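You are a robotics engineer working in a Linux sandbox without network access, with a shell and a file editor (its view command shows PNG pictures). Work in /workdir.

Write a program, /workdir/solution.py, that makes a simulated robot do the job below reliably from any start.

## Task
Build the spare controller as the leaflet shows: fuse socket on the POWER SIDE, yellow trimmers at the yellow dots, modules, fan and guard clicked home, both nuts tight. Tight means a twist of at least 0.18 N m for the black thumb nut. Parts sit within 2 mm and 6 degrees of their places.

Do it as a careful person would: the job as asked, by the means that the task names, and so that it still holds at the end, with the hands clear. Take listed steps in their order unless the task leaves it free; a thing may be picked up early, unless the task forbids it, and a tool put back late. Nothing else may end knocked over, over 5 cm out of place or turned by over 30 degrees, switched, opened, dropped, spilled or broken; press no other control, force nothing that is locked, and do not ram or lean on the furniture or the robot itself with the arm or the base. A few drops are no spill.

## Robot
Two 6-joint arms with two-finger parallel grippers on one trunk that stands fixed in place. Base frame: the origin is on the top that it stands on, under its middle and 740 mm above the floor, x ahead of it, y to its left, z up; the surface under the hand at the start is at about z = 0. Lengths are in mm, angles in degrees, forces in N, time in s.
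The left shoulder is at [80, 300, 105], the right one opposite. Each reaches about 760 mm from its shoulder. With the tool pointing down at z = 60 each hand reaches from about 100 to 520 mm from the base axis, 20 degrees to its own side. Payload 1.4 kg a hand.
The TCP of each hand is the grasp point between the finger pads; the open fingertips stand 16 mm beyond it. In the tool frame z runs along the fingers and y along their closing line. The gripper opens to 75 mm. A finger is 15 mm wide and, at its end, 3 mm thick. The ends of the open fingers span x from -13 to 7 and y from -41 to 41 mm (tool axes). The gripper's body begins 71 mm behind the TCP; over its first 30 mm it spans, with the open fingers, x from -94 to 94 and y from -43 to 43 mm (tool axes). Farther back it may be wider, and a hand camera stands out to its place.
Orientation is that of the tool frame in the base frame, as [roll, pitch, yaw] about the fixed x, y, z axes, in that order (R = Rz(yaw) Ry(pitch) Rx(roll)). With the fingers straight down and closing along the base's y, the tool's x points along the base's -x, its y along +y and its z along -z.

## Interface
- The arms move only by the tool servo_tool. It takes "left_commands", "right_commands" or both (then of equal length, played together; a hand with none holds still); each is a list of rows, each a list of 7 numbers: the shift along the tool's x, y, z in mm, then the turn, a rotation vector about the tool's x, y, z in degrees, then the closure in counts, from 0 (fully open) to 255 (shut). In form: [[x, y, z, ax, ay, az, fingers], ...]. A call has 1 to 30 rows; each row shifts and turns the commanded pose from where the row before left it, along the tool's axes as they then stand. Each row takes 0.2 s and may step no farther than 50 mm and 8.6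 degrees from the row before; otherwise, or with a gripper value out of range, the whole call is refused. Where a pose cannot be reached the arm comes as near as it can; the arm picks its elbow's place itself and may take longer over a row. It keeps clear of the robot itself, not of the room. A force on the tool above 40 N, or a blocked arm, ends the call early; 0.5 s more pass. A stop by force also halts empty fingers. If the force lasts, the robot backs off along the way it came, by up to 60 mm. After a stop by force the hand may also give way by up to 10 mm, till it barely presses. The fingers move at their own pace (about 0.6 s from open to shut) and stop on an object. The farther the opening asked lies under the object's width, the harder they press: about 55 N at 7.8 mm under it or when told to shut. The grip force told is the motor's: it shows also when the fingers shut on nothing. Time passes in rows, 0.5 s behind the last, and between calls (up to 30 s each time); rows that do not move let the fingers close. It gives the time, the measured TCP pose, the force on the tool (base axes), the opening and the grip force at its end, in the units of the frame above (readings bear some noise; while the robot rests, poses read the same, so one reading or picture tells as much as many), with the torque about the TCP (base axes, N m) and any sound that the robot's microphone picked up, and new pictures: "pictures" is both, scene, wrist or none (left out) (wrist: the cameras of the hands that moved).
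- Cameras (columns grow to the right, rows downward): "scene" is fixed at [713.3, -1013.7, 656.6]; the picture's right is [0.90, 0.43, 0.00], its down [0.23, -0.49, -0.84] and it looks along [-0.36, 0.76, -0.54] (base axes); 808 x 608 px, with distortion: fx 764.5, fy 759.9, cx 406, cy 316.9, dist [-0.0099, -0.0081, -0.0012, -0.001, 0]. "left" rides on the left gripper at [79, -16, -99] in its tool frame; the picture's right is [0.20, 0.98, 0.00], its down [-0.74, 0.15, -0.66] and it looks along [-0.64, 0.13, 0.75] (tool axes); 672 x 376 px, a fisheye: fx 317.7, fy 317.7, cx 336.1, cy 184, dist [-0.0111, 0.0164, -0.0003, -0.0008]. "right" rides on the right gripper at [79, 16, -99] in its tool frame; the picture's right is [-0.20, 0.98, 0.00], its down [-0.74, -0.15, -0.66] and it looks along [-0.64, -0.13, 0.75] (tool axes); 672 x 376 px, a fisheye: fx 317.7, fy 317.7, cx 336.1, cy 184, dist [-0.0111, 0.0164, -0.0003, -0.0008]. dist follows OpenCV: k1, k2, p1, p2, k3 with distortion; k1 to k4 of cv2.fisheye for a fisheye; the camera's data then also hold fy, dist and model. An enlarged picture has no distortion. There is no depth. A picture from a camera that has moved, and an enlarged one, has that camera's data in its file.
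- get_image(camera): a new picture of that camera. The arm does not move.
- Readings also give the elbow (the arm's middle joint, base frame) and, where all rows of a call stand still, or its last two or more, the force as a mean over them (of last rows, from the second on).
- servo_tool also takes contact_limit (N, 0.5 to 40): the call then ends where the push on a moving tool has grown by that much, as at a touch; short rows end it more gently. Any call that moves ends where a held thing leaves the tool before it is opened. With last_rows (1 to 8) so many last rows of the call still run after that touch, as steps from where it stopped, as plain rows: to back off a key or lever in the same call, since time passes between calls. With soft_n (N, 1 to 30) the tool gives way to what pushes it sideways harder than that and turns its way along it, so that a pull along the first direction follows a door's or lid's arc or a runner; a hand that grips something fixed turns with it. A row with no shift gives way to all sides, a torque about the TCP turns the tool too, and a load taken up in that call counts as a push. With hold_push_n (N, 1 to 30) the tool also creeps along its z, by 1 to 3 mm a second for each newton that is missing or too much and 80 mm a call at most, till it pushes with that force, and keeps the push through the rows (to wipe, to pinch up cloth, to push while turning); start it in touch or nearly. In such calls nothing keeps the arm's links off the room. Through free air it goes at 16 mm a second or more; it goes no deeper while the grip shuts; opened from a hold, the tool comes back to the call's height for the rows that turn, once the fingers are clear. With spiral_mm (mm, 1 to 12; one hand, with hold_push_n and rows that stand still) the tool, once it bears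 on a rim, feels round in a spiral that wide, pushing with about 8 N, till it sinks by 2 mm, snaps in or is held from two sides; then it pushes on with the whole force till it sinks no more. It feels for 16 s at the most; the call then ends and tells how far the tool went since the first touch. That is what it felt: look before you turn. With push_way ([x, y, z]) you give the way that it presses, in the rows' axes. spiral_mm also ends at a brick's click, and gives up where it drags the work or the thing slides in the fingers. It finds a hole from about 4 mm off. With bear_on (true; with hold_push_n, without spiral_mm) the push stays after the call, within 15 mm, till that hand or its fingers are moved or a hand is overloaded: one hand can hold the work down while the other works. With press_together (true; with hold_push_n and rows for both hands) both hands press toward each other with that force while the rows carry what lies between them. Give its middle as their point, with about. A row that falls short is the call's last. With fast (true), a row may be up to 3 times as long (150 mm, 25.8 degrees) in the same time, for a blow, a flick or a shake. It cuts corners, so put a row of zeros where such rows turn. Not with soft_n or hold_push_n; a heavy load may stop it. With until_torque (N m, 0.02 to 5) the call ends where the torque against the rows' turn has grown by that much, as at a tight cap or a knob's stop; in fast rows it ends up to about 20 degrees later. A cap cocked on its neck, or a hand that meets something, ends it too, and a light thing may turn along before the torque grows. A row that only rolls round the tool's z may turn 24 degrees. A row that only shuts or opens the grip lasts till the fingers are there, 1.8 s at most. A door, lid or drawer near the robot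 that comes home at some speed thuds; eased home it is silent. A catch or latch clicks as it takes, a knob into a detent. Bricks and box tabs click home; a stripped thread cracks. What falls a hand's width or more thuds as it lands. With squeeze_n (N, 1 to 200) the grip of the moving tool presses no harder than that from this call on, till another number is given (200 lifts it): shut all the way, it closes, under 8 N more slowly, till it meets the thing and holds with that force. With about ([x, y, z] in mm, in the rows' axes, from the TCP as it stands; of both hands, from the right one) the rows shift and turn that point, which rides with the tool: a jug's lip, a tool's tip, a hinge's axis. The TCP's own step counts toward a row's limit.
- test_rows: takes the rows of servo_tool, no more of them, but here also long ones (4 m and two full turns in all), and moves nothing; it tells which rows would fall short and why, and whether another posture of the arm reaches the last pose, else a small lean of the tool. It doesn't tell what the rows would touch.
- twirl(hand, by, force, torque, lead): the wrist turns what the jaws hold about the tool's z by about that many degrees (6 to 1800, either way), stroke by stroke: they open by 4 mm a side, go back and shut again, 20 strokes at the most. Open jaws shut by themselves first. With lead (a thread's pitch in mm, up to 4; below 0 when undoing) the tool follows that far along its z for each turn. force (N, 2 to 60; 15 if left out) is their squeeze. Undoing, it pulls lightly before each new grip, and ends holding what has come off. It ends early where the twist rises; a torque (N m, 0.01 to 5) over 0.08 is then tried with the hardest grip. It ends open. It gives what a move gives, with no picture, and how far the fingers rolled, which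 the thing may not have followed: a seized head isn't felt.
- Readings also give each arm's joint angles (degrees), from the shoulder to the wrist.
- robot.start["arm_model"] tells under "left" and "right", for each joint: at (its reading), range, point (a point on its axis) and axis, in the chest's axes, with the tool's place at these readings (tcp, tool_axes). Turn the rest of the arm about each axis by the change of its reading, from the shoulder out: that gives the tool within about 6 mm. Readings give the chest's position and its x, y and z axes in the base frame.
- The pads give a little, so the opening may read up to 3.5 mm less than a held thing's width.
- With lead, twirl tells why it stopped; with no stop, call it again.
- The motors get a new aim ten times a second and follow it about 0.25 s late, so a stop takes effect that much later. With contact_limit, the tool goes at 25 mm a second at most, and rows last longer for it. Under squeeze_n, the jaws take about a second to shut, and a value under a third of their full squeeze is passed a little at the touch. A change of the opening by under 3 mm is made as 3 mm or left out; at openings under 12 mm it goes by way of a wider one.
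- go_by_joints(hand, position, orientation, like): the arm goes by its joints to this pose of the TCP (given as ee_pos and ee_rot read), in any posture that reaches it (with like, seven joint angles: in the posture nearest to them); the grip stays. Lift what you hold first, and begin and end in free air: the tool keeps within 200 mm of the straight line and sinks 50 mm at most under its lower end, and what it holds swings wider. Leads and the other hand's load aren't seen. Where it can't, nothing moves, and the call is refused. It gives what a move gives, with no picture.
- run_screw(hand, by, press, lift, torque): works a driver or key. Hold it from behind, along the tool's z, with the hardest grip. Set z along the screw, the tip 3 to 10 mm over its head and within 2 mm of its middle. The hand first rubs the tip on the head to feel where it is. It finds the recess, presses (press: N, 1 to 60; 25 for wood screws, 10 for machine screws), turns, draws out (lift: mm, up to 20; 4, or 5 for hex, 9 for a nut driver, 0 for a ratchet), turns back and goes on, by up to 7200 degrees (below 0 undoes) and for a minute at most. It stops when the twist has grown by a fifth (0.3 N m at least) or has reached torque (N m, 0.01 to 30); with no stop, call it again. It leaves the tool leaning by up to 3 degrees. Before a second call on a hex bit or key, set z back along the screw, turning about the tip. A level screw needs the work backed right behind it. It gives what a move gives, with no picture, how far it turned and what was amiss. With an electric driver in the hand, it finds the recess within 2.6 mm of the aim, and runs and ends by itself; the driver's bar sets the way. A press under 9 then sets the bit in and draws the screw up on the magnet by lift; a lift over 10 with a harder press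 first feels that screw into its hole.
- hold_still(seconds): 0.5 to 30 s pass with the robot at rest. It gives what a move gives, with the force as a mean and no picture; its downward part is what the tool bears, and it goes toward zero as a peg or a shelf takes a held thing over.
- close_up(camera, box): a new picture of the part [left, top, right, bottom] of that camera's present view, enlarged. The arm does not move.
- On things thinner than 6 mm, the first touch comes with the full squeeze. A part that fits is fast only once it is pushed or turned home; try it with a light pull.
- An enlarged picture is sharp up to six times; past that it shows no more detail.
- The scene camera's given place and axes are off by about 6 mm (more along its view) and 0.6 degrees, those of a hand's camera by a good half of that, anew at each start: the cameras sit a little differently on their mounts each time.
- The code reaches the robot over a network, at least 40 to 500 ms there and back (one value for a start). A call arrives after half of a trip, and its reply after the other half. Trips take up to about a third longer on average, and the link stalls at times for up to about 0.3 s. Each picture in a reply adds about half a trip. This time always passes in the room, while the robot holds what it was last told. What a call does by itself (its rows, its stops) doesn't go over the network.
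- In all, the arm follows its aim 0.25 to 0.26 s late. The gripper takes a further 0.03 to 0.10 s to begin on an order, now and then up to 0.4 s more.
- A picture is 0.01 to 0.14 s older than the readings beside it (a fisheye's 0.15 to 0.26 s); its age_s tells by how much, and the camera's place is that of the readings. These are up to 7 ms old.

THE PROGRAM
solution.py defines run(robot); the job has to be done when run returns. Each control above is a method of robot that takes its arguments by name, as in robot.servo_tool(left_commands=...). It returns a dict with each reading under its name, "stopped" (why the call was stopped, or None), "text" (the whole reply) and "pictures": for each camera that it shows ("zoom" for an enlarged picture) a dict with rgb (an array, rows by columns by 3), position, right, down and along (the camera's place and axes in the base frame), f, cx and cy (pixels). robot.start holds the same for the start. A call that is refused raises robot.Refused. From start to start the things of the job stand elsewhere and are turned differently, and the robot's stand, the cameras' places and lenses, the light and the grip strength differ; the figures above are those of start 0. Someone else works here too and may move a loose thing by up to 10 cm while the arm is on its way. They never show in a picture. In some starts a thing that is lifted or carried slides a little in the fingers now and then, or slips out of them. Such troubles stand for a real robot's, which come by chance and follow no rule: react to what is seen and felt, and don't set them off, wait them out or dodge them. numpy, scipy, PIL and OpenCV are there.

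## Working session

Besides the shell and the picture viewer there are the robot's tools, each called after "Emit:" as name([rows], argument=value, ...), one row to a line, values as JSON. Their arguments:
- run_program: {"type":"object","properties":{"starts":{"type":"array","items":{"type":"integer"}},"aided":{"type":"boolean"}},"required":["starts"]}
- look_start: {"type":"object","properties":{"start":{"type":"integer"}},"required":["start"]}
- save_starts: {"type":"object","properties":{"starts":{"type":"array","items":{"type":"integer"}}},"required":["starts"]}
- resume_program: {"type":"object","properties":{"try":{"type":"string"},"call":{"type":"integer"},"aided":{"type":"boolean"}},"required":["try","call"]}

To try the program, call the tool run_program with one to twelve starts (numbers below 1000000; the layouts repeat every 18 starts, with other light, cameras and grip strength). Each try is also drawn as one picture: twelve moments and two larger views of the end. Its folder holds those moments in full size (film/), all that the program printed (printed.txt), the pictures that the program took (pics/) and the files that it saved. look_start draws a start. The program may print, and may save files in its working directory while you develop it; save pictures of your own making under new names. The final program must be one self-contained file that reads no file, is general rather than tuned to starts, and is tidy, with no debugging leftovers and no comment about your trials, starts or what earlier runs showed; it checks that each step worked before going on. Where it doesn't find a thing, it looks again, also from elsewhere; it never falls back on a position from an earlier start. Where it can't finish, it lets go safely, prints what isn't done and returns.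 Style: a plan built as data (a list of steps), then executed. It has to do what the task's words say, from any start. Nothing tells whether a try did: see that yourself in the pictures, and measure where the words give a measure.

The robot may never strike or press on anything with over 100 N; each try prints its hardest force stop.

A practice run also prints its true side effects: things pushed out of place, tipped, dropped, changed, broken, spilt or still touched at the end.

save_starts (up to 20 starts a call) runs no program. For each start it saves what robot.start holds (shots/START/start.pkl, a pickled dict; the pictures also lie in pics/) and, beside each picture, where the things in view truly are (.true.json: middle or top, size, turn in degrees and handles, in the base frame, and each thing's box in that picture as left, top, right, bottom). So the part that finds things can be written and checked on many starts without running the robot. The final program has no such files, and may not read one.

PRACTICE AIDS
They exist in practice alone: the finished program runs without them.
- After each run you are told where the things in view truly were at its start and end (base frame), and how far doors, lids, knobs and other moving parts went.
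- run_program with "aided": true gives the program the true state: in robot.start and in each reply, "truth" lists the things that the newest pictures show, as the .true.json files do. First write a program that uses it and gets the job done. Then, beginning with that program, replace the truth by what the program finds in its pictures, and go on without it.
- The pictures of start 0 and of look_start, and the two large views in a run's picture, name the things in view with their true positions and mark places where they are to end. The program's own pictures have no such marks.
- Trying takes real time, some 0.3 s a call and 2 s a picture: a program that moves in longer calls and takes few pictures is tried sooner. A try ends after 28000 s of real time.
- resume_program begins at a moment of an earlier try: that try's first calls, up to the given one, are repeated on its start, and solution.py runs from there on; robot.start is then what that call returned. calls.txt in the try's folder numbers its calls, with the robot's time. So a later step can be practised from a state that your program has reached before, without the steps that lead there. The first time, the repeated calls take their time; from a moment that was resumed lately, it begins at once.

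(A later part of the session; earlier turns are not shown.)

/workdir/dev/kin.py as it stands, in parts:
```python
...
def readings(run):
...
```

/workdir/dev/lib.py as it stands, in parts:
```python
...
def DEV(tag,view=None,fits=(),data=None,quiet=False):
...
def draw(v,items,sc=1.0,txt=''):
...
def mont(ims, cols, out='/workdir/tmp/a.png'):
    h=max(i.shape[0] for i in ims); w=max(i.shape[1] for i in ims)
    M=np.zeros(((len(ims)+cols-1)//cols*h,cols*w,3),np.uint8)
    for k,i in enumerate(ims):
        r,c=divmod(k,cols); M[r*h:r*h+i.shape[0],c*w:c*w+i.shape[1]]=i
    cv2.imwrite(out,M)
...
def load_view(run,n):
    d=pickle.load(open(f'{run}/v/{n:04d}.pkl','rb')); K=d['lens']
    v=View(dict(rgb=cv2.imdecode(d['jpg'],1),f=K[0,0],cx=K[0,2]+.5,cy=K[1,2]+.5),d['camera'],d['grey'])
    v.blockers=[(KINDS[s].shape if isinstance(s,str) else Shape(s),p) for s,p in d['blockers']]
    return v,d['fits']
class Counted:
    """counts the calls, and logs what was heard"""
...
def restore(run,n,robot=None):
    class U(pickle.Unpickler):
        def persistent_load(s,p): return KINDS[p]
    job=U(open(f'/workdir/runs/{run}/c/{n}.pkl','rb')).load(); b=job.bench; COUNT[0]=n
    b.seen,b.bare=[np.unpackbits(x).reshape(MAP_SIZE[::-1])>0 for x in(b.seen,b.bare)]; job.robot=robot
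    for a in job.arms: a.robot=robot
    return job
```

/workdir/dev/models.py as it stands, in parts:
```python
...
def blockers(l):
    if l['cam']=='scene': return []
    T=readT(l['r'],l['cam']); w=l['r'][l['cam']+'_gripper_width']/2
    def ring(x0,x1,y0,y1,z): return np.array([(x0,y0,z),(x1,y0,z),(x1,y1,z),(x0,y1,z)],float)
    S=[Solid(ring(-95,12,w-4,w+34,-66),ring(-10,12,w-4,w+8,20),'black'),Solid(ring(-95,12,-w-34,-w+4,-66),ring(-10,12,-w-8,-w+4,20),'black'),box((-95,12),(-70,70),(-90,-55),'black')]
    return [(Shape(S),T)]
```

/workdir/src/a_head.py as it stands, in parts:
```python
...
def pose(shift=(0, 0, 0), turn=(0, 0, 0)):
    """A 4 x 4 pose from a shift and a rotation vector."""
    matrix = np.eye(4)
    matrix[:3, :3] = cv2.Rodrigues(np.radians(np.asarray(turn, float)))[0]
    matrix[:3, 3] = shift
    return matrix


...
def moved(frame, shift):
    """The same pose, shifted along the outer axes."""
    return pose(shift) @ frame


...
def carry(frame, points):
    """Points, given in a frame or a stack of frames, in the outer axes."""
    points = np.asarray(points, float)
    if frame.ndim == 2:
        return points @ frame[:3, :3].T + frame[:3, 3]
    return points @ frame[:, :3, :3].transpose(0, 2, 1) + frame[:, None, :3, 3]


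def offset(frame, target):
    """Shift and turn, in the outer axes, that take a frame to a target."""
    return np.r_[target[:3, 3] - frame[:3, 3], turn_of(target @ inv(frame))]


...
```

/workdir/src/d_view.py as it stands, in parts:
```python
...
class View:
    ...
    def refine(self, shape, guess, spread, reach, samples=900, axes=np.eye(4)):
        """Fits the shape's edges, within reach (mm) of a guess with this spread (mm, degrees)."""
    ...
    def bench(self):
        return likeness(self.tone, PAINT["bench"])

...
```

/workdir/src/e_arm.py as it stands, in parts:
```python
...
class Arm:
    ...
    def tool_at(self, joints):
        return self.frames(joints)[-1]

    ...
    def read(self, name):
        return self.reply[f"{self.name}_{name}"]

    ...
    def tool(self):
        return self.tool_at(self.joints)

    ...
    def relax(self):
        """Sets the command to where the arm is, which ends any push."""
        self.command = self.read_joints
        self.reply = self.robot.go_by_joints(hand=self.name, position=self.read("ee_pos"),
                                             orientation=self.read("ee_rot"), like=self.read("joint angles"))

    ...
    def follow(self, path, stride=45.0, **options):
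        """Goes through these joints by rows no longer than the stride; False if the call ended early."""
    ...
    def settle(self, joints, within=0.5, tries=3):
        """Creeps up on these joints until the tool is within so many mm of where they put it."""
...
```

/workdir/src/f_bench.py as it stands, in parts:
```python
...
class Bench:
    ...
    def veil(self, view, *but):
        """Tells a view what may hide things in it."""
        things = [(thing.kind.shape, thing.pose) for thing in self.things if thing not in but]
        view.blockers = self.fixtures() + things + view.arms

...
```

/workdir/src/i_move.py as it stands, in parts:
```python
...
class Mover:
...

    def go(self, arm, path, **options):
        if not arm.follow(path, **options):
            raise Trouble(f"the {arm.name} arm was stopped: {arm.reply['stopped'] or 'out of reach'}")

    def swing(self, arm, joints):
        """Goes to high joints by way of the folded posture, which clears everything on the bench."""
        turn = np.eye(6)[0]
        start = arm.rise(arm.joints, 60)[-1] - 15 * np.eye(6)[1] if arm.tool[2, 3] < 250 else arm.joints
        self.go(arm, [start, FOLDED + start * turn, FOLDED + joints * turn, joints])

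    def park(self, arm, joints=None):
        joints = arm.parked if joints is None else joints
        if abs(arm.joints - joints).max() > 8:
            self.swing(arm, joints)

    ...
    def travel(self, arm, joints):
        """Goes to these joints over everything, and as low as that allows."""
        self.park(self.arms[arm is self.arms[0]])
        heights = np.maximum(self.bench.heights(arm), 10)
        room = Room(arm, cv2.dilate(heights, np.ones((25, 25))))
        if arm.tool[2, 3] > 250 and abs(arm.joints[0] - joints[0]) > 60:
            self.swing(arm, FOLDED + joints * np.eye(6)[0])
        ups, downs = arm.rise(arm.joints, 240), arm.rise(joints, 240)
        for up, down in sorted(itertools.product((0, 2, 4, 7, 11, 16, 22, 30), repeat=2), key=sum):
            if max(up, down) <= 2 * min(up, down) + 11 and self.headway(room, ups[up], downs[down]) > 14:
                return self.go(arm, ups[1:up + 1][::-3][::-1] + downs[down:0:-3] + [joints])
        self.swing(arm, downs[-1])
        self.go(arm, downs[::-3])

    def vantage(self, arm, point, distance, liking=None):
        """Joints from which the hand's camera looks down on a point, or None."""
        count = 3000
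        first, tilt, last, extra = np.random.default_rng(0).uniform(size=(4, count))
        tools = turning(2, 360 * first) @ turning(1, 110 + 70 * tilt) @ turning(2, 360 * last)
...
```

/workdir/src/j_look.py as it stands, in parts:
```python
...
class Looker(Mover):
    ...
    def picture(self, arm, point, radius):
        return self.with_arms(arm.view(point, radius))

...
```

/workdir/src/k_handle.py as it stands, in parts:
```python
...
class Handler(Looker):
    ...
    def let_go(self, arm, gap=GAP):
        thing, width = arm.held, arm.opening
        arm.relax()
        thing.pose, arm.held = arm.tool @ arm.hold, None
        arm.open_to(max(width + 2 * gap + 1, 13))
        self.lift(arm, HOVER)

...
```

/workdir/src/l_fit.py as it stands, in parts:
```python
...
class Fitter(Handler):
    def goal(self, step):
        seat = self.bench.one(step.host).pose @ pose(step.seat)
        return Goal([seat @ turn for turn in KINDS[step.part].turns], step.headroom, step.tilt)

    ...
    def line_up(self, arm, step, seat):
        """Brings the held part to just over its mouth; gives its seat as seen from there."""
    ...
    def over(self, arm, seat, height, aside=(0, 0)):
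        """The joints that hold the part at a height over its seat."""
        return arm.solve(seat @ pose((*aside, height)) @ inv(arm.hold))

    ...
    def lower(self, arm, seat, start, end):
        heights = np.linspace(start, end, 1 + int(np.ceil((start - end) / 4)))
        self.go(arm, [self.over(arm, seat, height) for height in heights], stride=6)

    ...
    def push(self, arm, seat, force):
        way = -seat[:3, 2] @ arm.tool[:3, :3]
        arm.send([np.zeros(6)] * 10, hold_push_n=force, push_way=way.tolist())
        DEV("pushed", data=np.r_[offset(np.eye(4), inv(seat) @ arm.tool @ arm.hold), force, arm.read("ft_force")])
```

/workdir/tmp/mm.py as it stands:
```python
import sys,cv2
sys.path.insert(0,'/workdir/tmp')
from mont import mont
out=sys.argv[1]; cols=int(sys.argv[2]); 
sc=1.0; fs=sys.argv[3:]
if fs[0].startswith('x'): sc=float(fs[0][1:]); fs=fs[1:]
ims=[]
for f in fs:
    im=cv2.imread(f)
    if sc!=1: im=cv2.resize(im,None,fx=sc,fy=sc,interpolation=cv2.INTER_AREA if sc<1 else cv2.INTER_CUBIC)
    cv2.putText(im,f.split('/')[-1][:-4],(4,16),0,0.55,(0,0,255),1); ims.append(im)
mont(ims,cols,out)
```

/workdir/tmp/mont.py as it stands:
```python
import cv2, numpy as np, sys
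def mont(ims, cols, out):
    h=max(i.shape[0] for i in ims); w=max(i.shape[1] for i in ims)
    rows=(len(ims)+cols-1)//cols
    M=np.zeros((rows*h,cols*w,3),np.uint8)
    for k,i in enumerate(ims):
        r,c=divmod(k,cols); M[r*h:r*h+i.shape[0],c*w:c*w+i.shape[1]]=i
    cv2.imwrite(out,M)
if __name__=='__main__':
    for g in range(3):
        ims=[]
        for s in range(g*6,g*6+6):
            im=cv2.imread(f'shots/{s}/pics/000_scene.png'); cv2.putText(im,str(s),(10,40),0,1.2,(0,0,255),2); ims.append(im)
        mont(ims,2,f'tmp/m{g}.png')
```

Emit:
resume_program(try="018_start11", call=89)

```text
start 11: the program ran to its end; ended at 314 s after 74 calls; force stops 0; side effects: none; picture: runs/020_start11/film.png
truly, at the start (base frame, mm): circuit board middle [138.0, 111.0, 10.0], turned 88.0 degrees; blue hood middle [385.0, 349.0, 23.0], turned -83.0 degrees; motor driver middle [463.0, -218.0, 8.0], turned -82.0 degrees; motor driver middle [234.0, -72.0, 8.0], turned 163.0 degrees; motor driver middle [149.0, -6.0, 8.0], turned -174.0 degrees; motor driver middle [460.0, -285.0, 8.0], turned 175.0 degrees; motor driver middle [103.0, -56.0, 8.0], turned -154.0 degrees; red fuse middle [361.0, -64.0, 4.0], turned 137.0 degrees; terminal block middle [475.0, -39.0, 7.0], turned -132.0 degrees; radio module middle [155.0, -110.0, 8.0], turned 161.0 degrees; black fan middle [436.0, -109.0, 10.0], turned 170.0 degrees; white fan guard middle [382.0, -337.0, 5.0], turned 111.0 degrees; black thumb nut middle [418.0, 102.0, 8.0], turned -90.0 degrees; black thumb nut middle [451.0, 23.0, 8.0], turned 155.0 degrees; t-shaped letter middle [345.0, -455.0, 9.0], turned 175.0 degrees; l-shaped letter middle [260.0, -455.0, 9.0], turned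 80.0 degrees
truly, at the end (base frame, mm): circuit board middle [295.0, 49.0, 20.0], turned -90.0 degrees; blue hood middle [385.0, 349.0, 23.0], turned -83.0 degrees; motor driver middle [322.0, 102.0, 25.0], turned -90.0 degrees; motor driver middle [234.0, -72.0, 8.0], turned 163.0 degrees; motor driver middle [149.0, -6.0, 8.0], turned -174.0 degrees; motor driver middle [460.0, -285.0, 8.0], turned 175.0 degrees; motor driver middle [103.0, -56.0, 8.0], turned -154.0 degrees; red fuse middle [361.0, -64.0, 4.0], turned 137.0 degrees; terminal block middle [475.0, -39.0, 7.0], turned -132.0 degrees; radio module middle [155.0, -110.0, 8.0], turned 161.0 degrees; black fan middle [436.0, -109.0, 10.0], turned 170.0 degrees; white fan guard middle [382.0, -337.0, 5.0], turned 111.0 degrees; black thumb nut middle [418.0, 102.0, 8.0], turned -90.0 degrees; black thumb nut middle [451.0, 23.0, 8.0], turned 155.0 degrees; leaflet middle [614.0, 50.0, 133.0], turned -90.0 degrees
```

```bash
cd /workdir; tail -n +13 runs/020_start11/log.txt; python3 tmp/mm.py tmp/a.png 4 x0.5 $(ls runs/020_start11/v/*.jpg | tail -12)
```

```text
103 trim  [ 0.51  0.24  1.32  1.13  2.11 -2.49 -0.81]
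105 sight driver 0.74x0.61/1.00 [-6.34 -3.39 -6.01 -1.09  0.38 -0.16]
110 at grip  [ 0.9  0.6 -1.  -0.1  0.5 -0.  47.8 -0.7]
112 shut  [12.6  14.2   0.65 -1.05  0.98  0.01 -0.06 -0.14]
114 hold driver 0.83x0.65/0.51 [ 0.14  0.16 -1.1   0.13 -0.71 -0.06 12.6 ]
114 set down  [  95.4 -140.3    0.8   -8.    37.7    1.7    1. ]
116    >  servo_tool stopped in row 8 (right hand): the force on the tool changed by as much as was asked; the commanded pose now lies on the row's line, as far along as the tool got STOPPED stopped in row 8 (right hand): the force on the tool changed by as much as was asked; the commanded pose now lies on the row's line, as far a
116 touch  [ 8.   -1.74  0.26  6.41 -0.4   1.05 -0.5  -0.2   0.2  -0.1 ]
121 spot driver 0.85x0.90/0.93 [ 91.1 -60.2   7.9  -3.1]
121 spot driver 0.81x0.86/1.00 [  94.6 -140.6   12.1   -2.2]
121 spot radio 0.96x0.86/1.00 [ 143.7 -114.3    8.    -4.7]
121 survey  [  91.5 -140.1   12.7]
121 route driver left  [   1.     4.    14.2    0.2   94.6 -140.6   12.1]
128 sight driver 0.78x0.73/1.00 [ 1.7   0.81  4.87 -0.37 -2.01  0.44]
133 at grip  [-2.07 -0.34 -3.3   0.14  0.04  0.06  1.92 -0.03]
135 shut  [12.6  14.2  -3.65 -0.03 -3.5   0.24  0.05 -0.04]
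137 hold driver 0.82x0.71/0.82 [-2.13 -0.35 -0.99 -1.29 -0.4   0.61 12.6 ]
137 CHECKPOINT driver held  
139 hold driver 0.83x0.89/0.87 [-0.17 -0.23  0.94 -0.44 -0.67 -0.43 12.6 ]
140 sight board 0.88x0.74/0.69 [-1.21 -0.22  0.42  0.23 -0.26  0.02]
140 line up  [ 1.6 -2.4 34.3 -1.1 -0.5  0.6]
142 hold driver 0.78x0.76/0.86 [-0.11 -0.11 -0.12 -0.02  0.11  0.01 12.6 ]
143 sight board 0.85x0.73/0.61 [-1.38  0.02  0.15  0.22 -0.19  0.13]
143 line up  [ 2.08 -1.1  13.3  -0.19  0.06  0.15]
147 before  [ 0.46  2.59 12.38 -0.06 -0.29  0.36]
148 enter  [ 1.65  2.34  9.41  0.34 -0.39 -0.05 -1.4   0.7   4.2 ]
149 enter  [ 0.19  4.17  9.88  0.54 -0.1  -0.07  0.1  -1.2   4.  ]
150 enter  [ 0.65  4.12  9.87  0.84 -0.79  0.24  0.6  -2.    4.2 ]
151 enter  [ 0.49  4.33  9.92  0.34 -0.19  0.14  0.5  -2.5   2.8 ]
152 pushed  [ 0.38  4.49  9.7   0.44 -0.19  0.14  5.    1.5  -3.    5.4 ]
153 pushed  [ 0.34  4.35  9.03  1.04 -0.79  0.14 10.    0.7  -3.    9.5 ]
154 pushed  [ 0.68  4.48  8.42  1.44 -1.19  0.14 15.   -0.2  -1.7  15.2 ]
155 pushed  [ 0.26  4.42  7.62  1.84 -1.49  0.15 20.   -1.3  -2.6  18.8 ]
156 pushed  [-0.1  4.3  6.7  2.3 -1.8  0.2 25.  -2.8 -0.9 23. ]
157 pushed  [-1.7  2.8  3.6  2.1 -1.4  0.  30.  -4.5 -1.8 29.7]
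158 hold driver 0.80x0.77/0.88 [-0.09 -0.05 -0.14  0.02 -0.99 -0.17 12.6 ]
162 sight driver 0.85x0.81/0.99 [-3.46  2.83 -2.66  0.03  0.66  1.13]
163 sight board 0.90x0.73/0.72 [-0.08  0.62  0.6   0.14 -0.3   0.55]
163 driver  [-53.9  27.    7.7   2.   -2.6   0.9]
```

View /workdir/tmp/a.png

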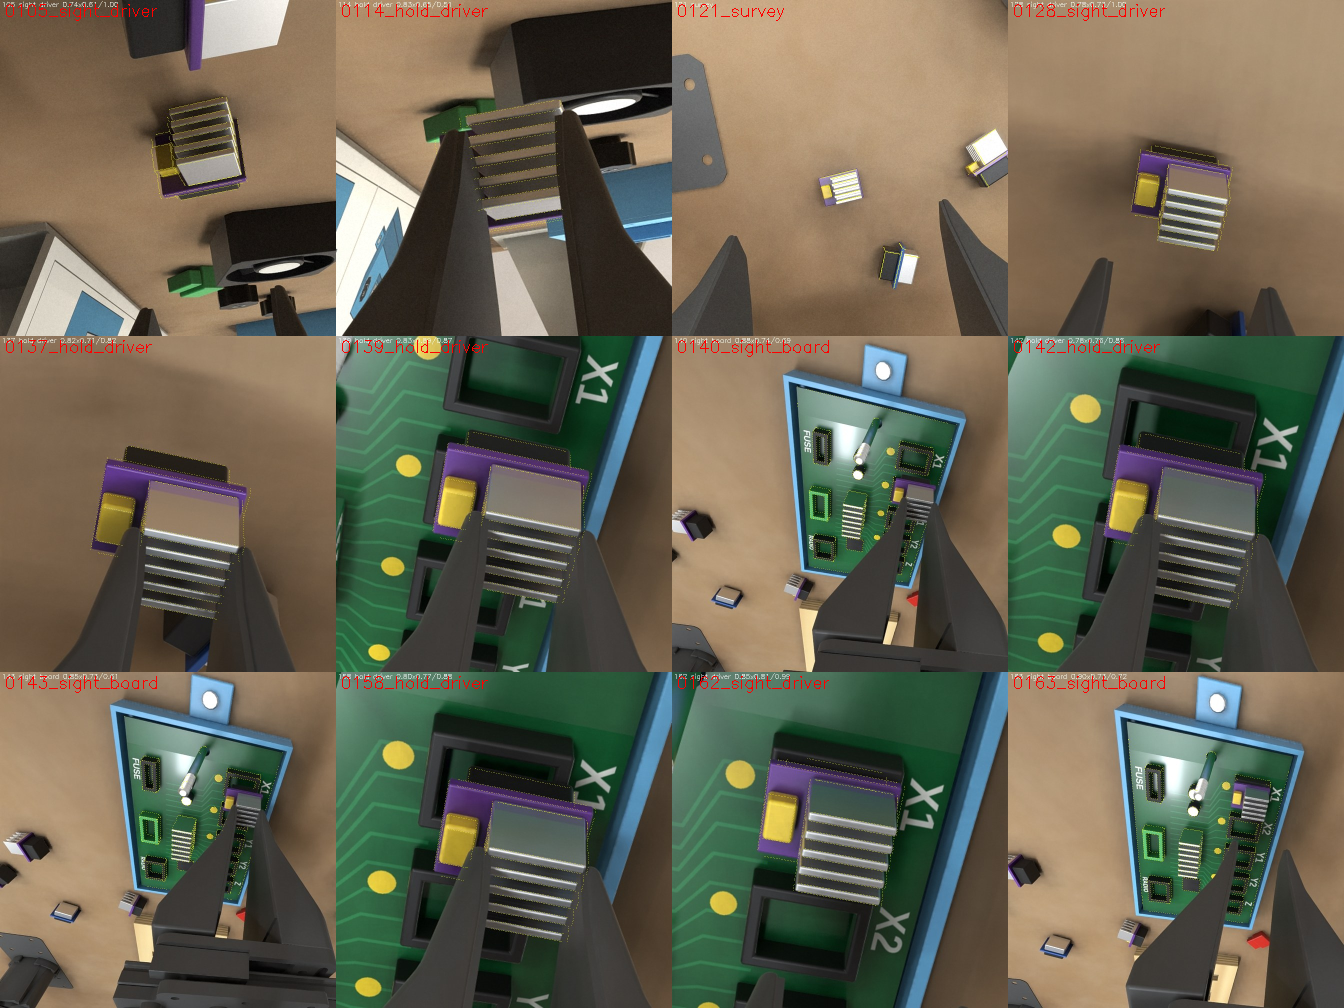

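```bash
cd /workdir; cat > tmp/z3.py <<'E'
import sys; sys.path.insert(0,'/workdir/dev')
from lib import *
for run,n in (('015_start11',24),('015_start11',36),('018_start11',89),('020_start11',137)):
    j=restore(run,n)
    for a in j.arms:
        if a.command is not None: print(run,n,a.name,a.command-a.read_joints,a.read_joints,offset(a.read_pose,a.tool_at(a.command)))
E
python3 tmp/z3.py;  sed -n '/^--- 11[5-9] /,/^--- 160/p' runs/020_start11/replies.txt | grep -E '^---|left_ee_pos|left_joint angles|left_ft' | tr '\n' ' ' | sed 's/--- /\n/g' | grep -v close_up | sed 's/left_//g;s/servo_tool//' | cut -c1-220
```

```text
015_start11 24 left [-0.2   0.29 -0.46  0.41 -0.29  0.36] [-38.21   7.86  92.08  74.9   11.62  -6.12] [ 0.19 -0.    0.4   0.36 -0.07 -0.52]
015_start11 24 right [ 0.66  1.22 -1.74  0.73  0.35  0.27] [-135.69   -0.82   56.34   84.28   -0.35   -0.3 ] [-0.32 -4.16  1.08  0.22 -0.08  0.23]
015_start11 36 left [-0.12 -0.79 -0.74  0.43 -0.12  0.14] [-80.22 -15.84 133.05  61.75  -1.63 101.41] [ 0.36 -2.75  5.95 -1.06 -0.31 -0.26]
015_start11 36 right [ 0.66  1.22 -1.74  0.73  0.35  0.27] [-135.69   -0.82   56.34   84.28   -0.35   -0.3 ] [-0.32 -4.16  1.08  0.22 -0.08  0.23]
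018_start11 89 left [-0.04 -1.07 -0.14  0.   -0.07 -0.03] [-43.79  21.88  90.95  65.81  -0.9  -43.97] [ 0.87 -0.93  6.52 -0.79 -0.91 -0.01]
018_start11 89 right [ 0.66  1.22 -1.74  0.73  0.35  0.27] [-135.69   -0.82   56.34   84.28   -0.35   -0.3 ] [-0.32 -4.16  1.08  0.22 -0.08  0.23]
020_start11 137 left [-0.63  0.61 -0.38  0.23 -0.36 -0.6 ] [-79.98  39.12  62.09  76.77  -2.86 -85.69] [-3.77 -1.   -3.02  0.48 -0.27 -0.03]
020_start11 137 right [-0.25 -0.01  0.63 -0.96 -0.23 -0.19] [-135.01    0.17   52.65   84.4    -1.45    3.31] [-2.96 -1.72 -0.93 -0.27  0.22  0.04]

115  {'right_commands': 18} ee_pos: [-160.8, 522.5, 349.0] ft_force: [0.1, -0.2, -0.1] joint angles: [-134.0, 1.1, 0.0, 53.5, 84.7, 91.6, 0.5] 
116  {'right_commands': 9, 'contact_limit': 6} ee_pos: [-160.7, 522.5, 349.1] ft_force: [0.3, -0.5, 0.3] joint angles: [-134.0, 1.1, 0.0, 53.5, 84.7, 91.6, 0.5] 
117 go_by_joints {'hand': 'right', 'position': [105.5, -122.7, 39.4], 'orientation': [178.3, -38.0, -177.7], 'like': [44.3, 15.2, 0.0, 125.5, 68.4, 64.3, 35.8]} ee_pos: [-160.7, 522.5, 349.1] ft_force: [0.0, -0.5, 0.3] j
118  {'right_commands': 1} ee_pos: [-160.7, 522.5, 349.1] ft_force: [0.7, -0.5, -0.4] joint angles: [-134.0, 1.1, 0.0, 53.5, 84.7, 91.6, 0.5] 
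119  {'right_commands': 6} ee_pos: [-160.7, 522.5, 349.1] ft_force: [-0.3, -0.4, 0.0] joint angles: [-134.0, 1.1, 0.0, 53.5, 84.7, 91.6, 0.5] 
120  {'right_commands': 2} ee_pos: [-160.7, 522.5, 349.1] ft_force: [-0.1, -0.6, 0.0] joint angles: [-134.0, 1.1, 0.0, 53.5, 84.7, 91.6, 0.5] 
122  {'right_commands': 30} ee_pos: [-160.8, 522.5, 349.1] ft_force: [-0.6, 0.2, -0.1] joint angles: [-134.0, 1.1, 0.0, 53.5, 84.7, 91.6, 0.5] 
123  {'right_commands': 7} ee_pos: [-160.8, 522.5, 349.1] ft_force: [0.2, 0.7, 1.0] joint angles: [-134.0, 1.1, 0.0, 53.5, 84.7, 91.6, 0.5] 
124  {'commands': 30} ee_pos: [102.6, 85.6, 414.4] ft_force: [0.6, 0.9, -2.5] joint angles: [78.2, -19.0, 0.0, 57.9, 84.2, 88.9, -1.1] 
125  {'commands': 1} ee_pos: [105.3, 86.5, 415.2] ft_force: [-1.0, -0.4, -1.3] joint angles: [77.2, -18.9, 0.0, 57.8, 84.3, 88.6, -1.2] 
126  {'commands': 14} ee_pos: [81.6, -86.7, 315.3] ft_force: [0.5, 1.7, -1.4] joint angles: [80.3, 11.0, 0.0, 53.4, 84.8, 90.1, 84.4] 
127  {'commands': 11} ee_pos: [95.9, -145.3, 78.6] ft_force: [0.8, -3.6, 0.6] joint angles: [80.1, 39.8, 0.0, 61.3, 77.1, 91.0, 85.0] 
129  {'commands': 5} ee_pos: [96.5, -143.5, 55.6] ft_force: [-0.1, -1.1, 1.2] joint angles: [80.7, 38.6, 0.0, 68.3, 70.7, 92.8, 86.1] 
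130  {'commands': 3} ee_pos: [102.6, -143.1, 56.9] ft_force: [-0.6, 1.7, 0.0] joint angles: [79.9, 38.8, 0.0, 67.5, 71.4, 92.7, 85.5] 
131  {'commands': 2} ee_pos: [101.9, -144.2, 56.9] ft_force: [-0.2, 0.7, 1.5] joint angles: [80.0, 38.9, 0.0, 67.6, 71.1, 92.7, 85.6] 
132  {'commands': 1} ee_pos: [101.7, -144.0, 56.0] ft_force: [-0.1, 0.2, 0.3] joint angles: [80.0, 39.0, 0.0, 67.6, 71.1, 92.7, 85.6] 
133  {'commands': 4} ee_pos: [100.7, -142.9, 40.5] ft_force: [-0.1, 1.5, -1.2] joint angles: [80.1, 39.3, 0.0, 70.5, 68.1, 92.7, 85.6] 
134  {'commands': 1} ee_pos: [102.2, -142.7, 40.7] ft_force: [0.1, 1.0, 0.7] joint angles: [79.9, 39.3, 0.0, 70.6, 68.1, 92.7, 85.5] 
135  {'commands': 1} ee_pos: [102.3, -143.2, 40.7] ft_force: [0.4, -0.3, 1.8] joint angles: [79.9, 39.3, 0.0, 70.6, 67.9, 92.7, 85.5] 
136  {'commands': 7} ee_pos: [102.2, -143.2, 78.8] ft_force: [-0.2, 1.9, -1.4] joint angles: [80.0, 39.2, 0.0, 62.0, 76.8, 92.9, 85.7] 
138  {'commands': 15} ee_pos: [327.1, 91.4, 82.9] ft_force: [0.7, 0.2, 0.8] joint angles: [43.5, 21.2, 0.0, 89.0, 69.4, 90.4, -45.9] 
141  {'commands': 6} ee_pos: [327.9, 92.5, 61.2] ft_force: [0.4, 0.2, 1.1] joint angles: [43.4, 22.8, 0.0, 91.8, 66.0, 90.6, -46.3] 
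144  {'commands': 2} ee_pos: [328.3, 93.2, 60.8] ft_force: [1.3, -1.3, -0.2] joint angles: [43.2, 22.7, 0.0, 92.0, 65.8, 90.5, -46.3] 
145  {'commands': 1} ee_pos: [328.4, 93.1, 60.3] ft_force: [1.1, -1.4, -0.6] joint angles: [43.3, 22.8, 0.0, 92.0, 65.6, 90.5, -46.3] 
146  {'commands': 1} ee_pos: [328.4, 93.1, 60.3] ft_force: [1.0, -0.3, -0.1] joint angles: [43.3, 22.8, 0.0, 92.0, 65.7, 90.5, -46.3] 
147  {'commands': 1} ee_pos: [328.4, 93.2, 60.3] ft_force: [0.1, -1.1, -0.5] joint angles: [43.2, 22.7, 0.0, 92.0, 65.7, 90.5, -46.3] 
148  {'commands': 4} ee_pos: [327.9, 92.0, 57.4] ft_force: [-1.4, 0.7, 4.2] joint angles: [43.5, 22.5, 0.0, 93.1, 64.5, 90.7, -46.4] 
149  {'commands': 14} ee_pos: [329.6, 93.3, 57.9] ft_force: [0.1, -1.2, 4.0] joint angles: [43.4, 22.7, 0.0, 92.8, 64.7, 91.0, -46.6] 
150  {'commands': 14} ee_pos: [329.4, 93.3, 58.0] ft_force: [0.6, -2.0, 4.2] joint angles: [43.3, 22.1, 0.0, 93.5, 63.9, 90.8, -46.5] 
151  {'commands': 14} ee_pos: [329.9, 93.1, 57.9] ft_force: [0.5, -2.5, 2.8] joint angles: [43.3, 22.9, 0.0, 92.5, 64.9, 90.9, -46.5] 
152  {'commands': 10, 'hold_push_n': 5, 'push_way': [-0.01286005913666784, 0.02475930754276271, 0.9996107220158275]} ee_pos: [330.0, 93.2, 57.7] ft_force: [1.5, -3.0, 5.4] joint angles: [43.3, 22.8, 0.0, 92.6, 64.8, 90.9
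153  {'commands': 10, 'hold_push_n': 10, 'push_way': [-0.012857513539017146, 0.023014370093497254, 0.9996524511622994]} ee_pos: [329.5, 93.6, 57.2] ft_force: [0.7, -3.0, 9.5] joint angles: [43.3, 22.0, 0.0, 93.8, 63.6, 9
154  {'commands': 10, 'hold_push_n': 15, 'push_way': [-0.002346033555294425, 0.012582685190685061, 0.9999180827247546]} ee_pos: [329.4, 93.5, 56.7] ft_force: [-0.2, -1.7, 15.2] joint angles: [43.3, 21.4, 0.0, 94.7, 62.7,
155  {'commands': 10, 'hold_push_n': 20, 'push_way': [0.004652074291793236, 0.005625777324515688, 0.9999733540621362]} ee_pos: [329.1, 94.1, 56.0] ft_force: [-1.3, -2.6, 18.8] joint angles: [43.3, 20.9, 0.0, 95.5, 61.9, 
156  {'commands': 10, 'hold_push_n': 25, 'push_way': [0.009917006000803018, -0.0013363090745804787, 0.9999499323816352]} ee_pos: [328.7, 94.6, 55.2] ft_force: [-2.8, -0.9, 23.0] joint angles: [43.4, 20.2, 0.0, 96.5, 60.9
157  {'commands': 10, 'hold_push_n': 30, 'push_way': [0.015160195536490907, -0.010045796909714577, 0.9998346115412005]} ee_pos: [327.3, 96.0, 52.0] ft_force: [-4.5, -1.8, 29.7] joint angles: [43.4, 20.4, 0.0, 97.2, 60.5,
159 go_by_joints {'hand': 'left', 'position': [327.3, 96.0, 52.0], 'orientation': [177.8, 0.4, 90.1], 'like': [43.4, 20.4, 0.0, 97.2, 60.5, 91.2, -46.5]} ee_pos: [328.5, 94.7, 57.6] ft_force: [0.2, -0.7, 2.5] joint angle
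160  {'commands': 1} 
```

```bash
cd /workdir; cat > tmp/z2.py <<'E'
import sys; sys.path.insert(0,'/workdir/dev')
from lib import *
ims=[]
v,f=load_view('runs/020_start11',162); D=f[0][1]
w,f=load_view('runs/020_start11',163); B=f[0][1]
print(v.focal,w.focal,carry(inv(B),v.eye))
for h in (0,2,4,6.6):
    T=B@pose((-52,27,1.6+h))
    g=v.refine(DRIVER,T,(.2,.2,.1,.5,.5,1),1); print(h,g.edges,g.paints,offset(np.eye(4),inv(B)@g.pose))
    g=v.refine(DRIVER,T,(2,2,2,2,2,2),1.5); print('   ',g.edges,g.paints,offset(np.eye(4),inv(B)@g.pose))
v.blockers=[(DRIVER,D)]+v.blockers[-1:]
g=v.refine(BOARD,B,(2,1),2); print('board in close view',g.edges,g.paints,offset(np.eye(4),inv(B)@g.pose))
ims.append(draw(v,[(DRIVER,D,(0,255,255)),(BOARD,B,(0,0,255))],1))
ims.append(draw(w,[(DRIVER,D,(0,255,255)),(BOARD,B,(0,0,255))],2)[200:872,500:1172])
mont(ims,2)
E
python3 tmp/z2.py
```

```text
2167.3 592.9 [-134.78   14.69  185.5 ]
0 0.8079347217244237 0.8269171742894527 [-51.93  26.88   1.61   0.11   0.07   0.06]
    0.773365798432555 0.7908712194412285 [-52.59  26.73   3.17   0.24   0.06   0.16]
2 0.7677440365237805 0.7132303349435821 [-52.    26.66   3.61  -0.04   0.2    0.25]
    0.8433655046182774 0.7840991873451462 [-52.69  26.64   3.39   0.06   0.03   0.06]
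4 0.5448221627104975 0.5961498440541649 [-51.79  26.96   5.62   0.16  -0.02  -0.26]
    0.7748573474148333 0.8115128494039248 [-53.1   26.78   4.03   0.63   0.65   0.33]
6.6 0.48111294333818294 0.5174951960276296 [-52.15  26.91   8.18   0.05  -0.2    0.3 ]
    0.5493175052034784 0.5143645179578257 [-51.97  26.53   8.54  -0.29  -1.15   0.12]
board in close view 0.9305164869113635 0.8146561961808066 [-0.26 -0.12  0.41  0.13 -0.13 -0.03]
```

View /workdir/tmp/a.png

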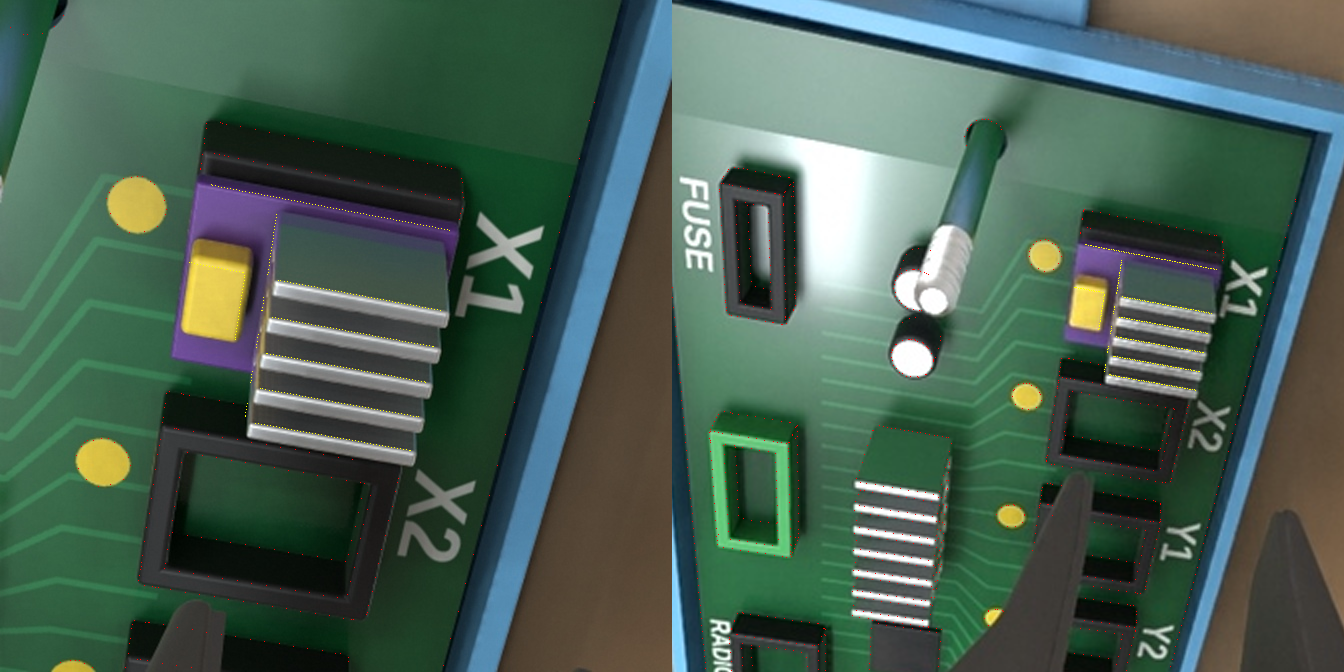

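```bash
cd /workdir
python3 - <<'E'
p='src/i_move.py'; s=open(p).read()
s=s.replace('''    def go(self, arm, path, **options):
''','''    def other(self, arm):
        return self.arms[arm is self.arms[0]]

    def go(self, arm, path, **options):
        self.other(arm).command = None
''')
s=s.replace("self.park(self.arms[arm is self.arms[0]])","self.park(self.other(arm))")
s=s.replace('''                return self.go(arm, ups[1:up + 1][::-3][::-1] + downs[down:0:-3] + [joints])
        self.swing(arm, downs[-1])
        self.go(arm, downs[::-3])
''','''                self.go(arm, ups[1:up + 1][::-3][::-1] + downs[down:0:-3] + [joints])
                break
        else:
            self.swing(arm, downs[-1])
            self.go(arm, downs[::-3])
        DEV("lag", data=arm.command - arm.read_joints)
        arm.relax()
''')
open(p,'w').write(s)
E
cat > solution.py <<'E'
import sys; sys.path.insert(0,'/workdir/dev')
from lib import *
def rel(arm,seat): return offset(np.eye(4),inv(seat)@arm.tool@arm.hold)
def both_seen(job,arm,seat,inner,height=None):
    board=job.bench.one('board'); t=arm.held; sh=t.kind.shape
    view=job.picture(arm,seat[:3,3]+10*UP,45); job.bench.veil(view,board)
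    fb=view.refine(BOARD,seat@inv(inner),(1,1,.7,.2,.2,.4),2); seat=fb.pose@inner
    view.blockers=view.arms; guess=arm.tool@arm.hold
    if height is not None:
        m=carry(guess,sh.middle); ray=(m-view.eye)/norm(m-view.eye)
        guess=moved(guess,ray*(height-(inv(seat)@guess)[2,3])/(ray@seat[:3,2]))
    fp=view.refine(sh,guess,(1,1,.05,1,1,1),1.2)
    DEV('both',view,[(sh,fp),(BOARD,fb)],np.r_[offset(np.eye(4),inv(seat)@fp.pose),offset(arm.hold,inv(arm.tool)@fp.pose)[:3]])
    arm.hold=inv(arm.tool)@fp.pose
    return seat
def run(robot):
    job=restore('020_start11',137,Counted(robot)); arm=job.arms[0]; arm.command=None; step=PLAN[1]; t=arm.held
    seat=job.line_up(arm,step,job.goal(step).poses[0]); inner=pose(step.seat)
    # deliberately on the rim
    job.go(arm,[job.over(arm,seat,11,(0,-3))],stride=3); arm.follow([job.over(arm,seat,-2,(0,-3))],stride=2,contact_limit=4)
    DEV('rim',data=np.r_[rel(arm,seat),arm.read('ft_force')]); arm.relax(); DEV('relaxed',data=np.r_[rel(arm,seat),arm.read('ft_force')])
    seat=both_seen(job,arm,seat,inner,6.6)
    for off in [(0,0),(1,0),(-1,0),(0,1),(0,-1),(1.7,0),(-1.7,0),(0,1.7),(0,-1.7),(0,0)]:
        job.go(arm,[job.over(arm,seat,13,off)],stride=3); job.go(arm,[job.over(arm,seat,9,off)],stride=3); arm.settle(job.over(arm,seat,8.5,off),.6)
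        a=rel(arm,seat); seat=both_seen(job,arm,seat,inner); b=rel(arm,seat)
        job.lower(arm,seat@pose((*off,0)),6,0); DEV(f'POKE {off}',data=np.r_[a[:3],b[:3],rel(arm,seat)[:3],arm.read('ft_force')])
    for f in (5,10,15,20,25,30): job.push(arm,seat,f)
    job.let_go(arm)
E
```

```text
(no output)
```

Emit:
resume_program(try="020_start11", call=137)

```text
start 11: the program ran to its end; ended at 376 s after 92 calls; force stops 0; side effects: none; picture: runs/021_start11/film.png
truly, at the start (base frame, mm): circuit board middle [138.0, 111.0, 10.0], turned 88.0 degrees; blue hood middle [385.0, 349.0, 23.0], turned -83.0 degrees; motor driver middle [463.0, -218.0, 8.0], turned -82.0 degrees; motor driver middle [234.0, -72.0, 8.0], turned 163.0 degrees; motor driver middle [149.0, -6.0, 8.0], turned -174.0 degrees; motor driver middle [460.0, -285.0, 8.0], turned 175.0 degrees; motor driver middle [103.0, -56.0, 8.0], turned -154.0 degrees; red fuse middle [361.0, -64.0, 4.0], turned 137.0 degrees; terminal block middle [475.0, -39.0, 7.0], turned -132.0 degrees; radio module middle [155.0, -110.0, 8.0], turned 161.0 degrees; black fan middle [436.0, -109.0, 10.0], turned 170.0 degrees; white fan guard middle [382.0, -337.0, 5.0], turned 111.0 degrees; black thumb nut middle [418.0, 102.0, 8.0], turned -90.0 degrees; black thumb nut middle [451.0, 23.0, 8.0], turned 155.0 degrees; t-shaped letter middle [345.0, -455.0, 9.0], turned 175.0 degrees; l-shaped letter middle [260.0, -455.0, 9.0], turned 80.0 degrees
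truly, at the end (base frame, mm): circuit board middle [294.0, 49.0, 20.0], turned -90.0 degrees; blue hood middle [385.0, 349.0, 23.0], turned -83.0 degrees; motor driver middle [321.0, 119.0, 22.0], turned 90.0 degrees; motor driver middle [234.0, -72.0, 8.0], turned 163.0 degrees; motor driver middle [149.0, -6.0, 8.0], turned -174.0 degrees; motor driver middle [460.0, -285.0, 8.0], turned 175.0 degrees; motor driver middle [103.0, -56.0, 8.0], turned -154.0 degrees; red fuse middle [361.0, -64.0, 4.0], turned 137.0 degrees; terminal block middle [475.0, -39.0, 7.0], turned -132.0 degrees; radio module middle [155.0, -110.0, 8.0], turned 161.0 degrees; black fan middle [436.0, -109.0, 10.0], turned 170.0 degrees; white fan guard middle [382.0, -337.0, 5.0], turned 111.0 degrees; black thumb nut middle [418.0, 102.0, 8.0], turned -90.0 degrees; black thumb nut middle [451.0, 23.0, 8.0], turned 155.0 degrees; leaflet middle [614.0, 50.0, 133.0], turned -90.0 degrees
```

```bash
cd /workdir; cut -c1-200 runs/021_start11/log.txt
```

```text
139 lag  [ 0.25  0.95  0.44 -0.52  0.09  0.29]
141 hold driver 0.84x0.89/0.87 [-0.28 -0.36  1.12 -0.44 -0.65 -0.43 12.6 ]
142 sight board 0.91x0.74/0.67 [-0.7   0.37  0.49  0.22 -0.16  0.23]
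142 line up  [ 0.  -2.  32.3 -1.1 -0.8  0.2]
144 hold driver 0.84x0.76/0.84 [-0.02  0.41 -0.29  0.04  0.08  0.03 12.6 ]
145 sight board 0.87x0.74/0.61 [-1.04  0.31  0.27  0.18 -0.2   0.24]
145 line up  [ 1.14 -0.6  12.18  0.04 -0.07 -0.19]
148    >  servo_tool stopped in row 8 (left hand): the force on the tool changed by as much as was asked; the commanded pose now lies on the row's line, as far along as the tool got STOPPED stopped in
148 rim  [-0.47 -2.37  4.44  0.27 -0.15  0.01  0.2  -0.2   0.2 ]
149 relaxed  [-0.85 -1.97  4.44  0.27 -0.15  0.11  0.1   0.2   0.6 ]
150 both 0.89x0.79/0.86 0.84x0.70/0.32 [-2.44 -0.33  6.6   0.04 -0.61  0.23  1.47 -0.12 -2.19]
156 both 0.83x0.78/0.87 0.84x0.71/0.33 [ 1.18  1.91 12.02  0.36  0.14 -0.23  0.29  0.04  0.01]
157 POKE (0, 0)  [ 1.17  2.26 11.57  1.18  1.91 12.02  1.36  2.27 11.63  1.2  -2.1   9.5 ]
163 both 0.86x0.79/0.86 0.88x0.71/0.36 [ 0.64  0.77 11.93 -0.03  0.18  0.24 -0.2  -0.16  0.  ]
164 POKE (1, 0)  [ 1.11  0.66 12.04  0.64  0.77 11.93  0.51  0.85 11.28  0.8  -0.5  11.  ]
170 both 0.86x0.79/0.87 0.88x0.72/0.34 [-2.04 -0.43  8.7  -0.45 -0.35  0.34 -0.06 -0.01  0.  ]
171 POKE (-1, 0)  [-2.23  0.25  9.12 -2.04 -0.43  8.7  -0.76 -0.26  5.68  0.9  -0.2   5.3 ]
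177 both 0.83x0.78/0.86 0.85x0.68/0.36 [-1.54 -0.11  8.12 -0.12 -0.17  0.22 -0.45 -0.32 -0.01]
178 POKE (0, 1)  [-1.42  0.97  8.41 -1.54 -0.11  8.12 -1.21 -0.32  5.52  0.7  -0.3   3.  ]
184 both 0.79x0.79/0.87 0.83x0.70/0.39 [ 1.34  0.43 11.69 -0.19  0.21  0.01  0.01  0.18  0.  ]
185 POKE (0, -1)  [ 1.25 -0.36 11.34  1.34  0.43 11.69  0.55  1.1  11.24  0.3  -0.8   8.6 ]
191 both 0.81x0.78/0.87 0.84x0.71/0.38 [ 1.77  0.97 11.76  0.25  0.27 -0.45  0.56 -0.13  0.02]
192 POKE (1.7, 0)  [ 2.53  0.74 11.65  1.77  0.97 11.76  1.87  0.83 11.2  -0.6  -0.5   9.5 ]
198 both 0.77x0.79/0.87 0.79x0.72/0.36 [-3.05 -0.57  8.85 -0.07  0.13 -0.33  0.24  0.11  0.01]
199 POKE (-1.7, 0)  [-2.02 -0.73  8.5  -3.05 -0.57  8.85 -3.04 -1.04  6.07  1.2  -1.3   5.5 ]
205 both 0.82x0.77/0.87 0.81x0.72/0.40 [-0.29  2.07 12.89 -0.2   0.19 -0.34 -0.26 -0.25 -0.  ]
206 POKE (0, 1.7)  [-0.72  1.99 12.13 -0.29  2.07 12.89 -0.13  1.89 12.46  0.1   0.4   9.2 ]
212 both 0.79x0.76/0.87 0.78x0.71/0.37 [ 0.03 -1.77 12.73 -0.04  0.05 -0.12  0.13 -0.01  0.01]
213 POKE (0, -1.7)  [-0.32 -1.63 12.76  0.03 -1.77 12.73  0.47 -2.06 12.39  0.5  -1.9  11.2 ]
219 both 0.74x0.75/0.87 0.88x0.73/0.31 [ 0.25 -1.5  12.57 -0.27  0.29 -0.07  0.05  0.08  0.  ]
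220 POKE (0, 0)  [-1.01 -0.56 12.93  0.25 -1.5  12.57  0.16 -1.4  12.11  0.3  -2.2  10.3 ]
221 pushed  [ 0.16 -1.4  12.21 -0.07  0.09 -0.07  5.   -2.2  -1.1   6.3 ]
222 pushed  [ 0.06 -1.4  12.01 -0.07  0.09 -0.07 10.   -0.4  -2.5   9.6 ]
223 pushed  [ 0.22 -0.8  11.26  0.13 -0.01 -0.08 15.   -0.3  -2.   14.1 ]
224 pushed  [ 0.24 -0.78 10.44  0.53 -0.41 -0.08 20.   -1.7  -2.4  18.7 ]
225 pushed  [-0.4 -0.7  9.4  1.  -0.6 -0.1 25.  -2.2 -1.6 23.1]
226 pushed  [-5.6 -1.8  4.9  1.2  0.4 -0.  30.  -3.2 -0.7 28.5]
```

```bash
cd /workdir; python3 tmp/mm.py tmp/a.png 3 x0.66 runs/021_start11/v/0{150,156,170,177,184,219}_both.jpg
```

```text
(no output)
```

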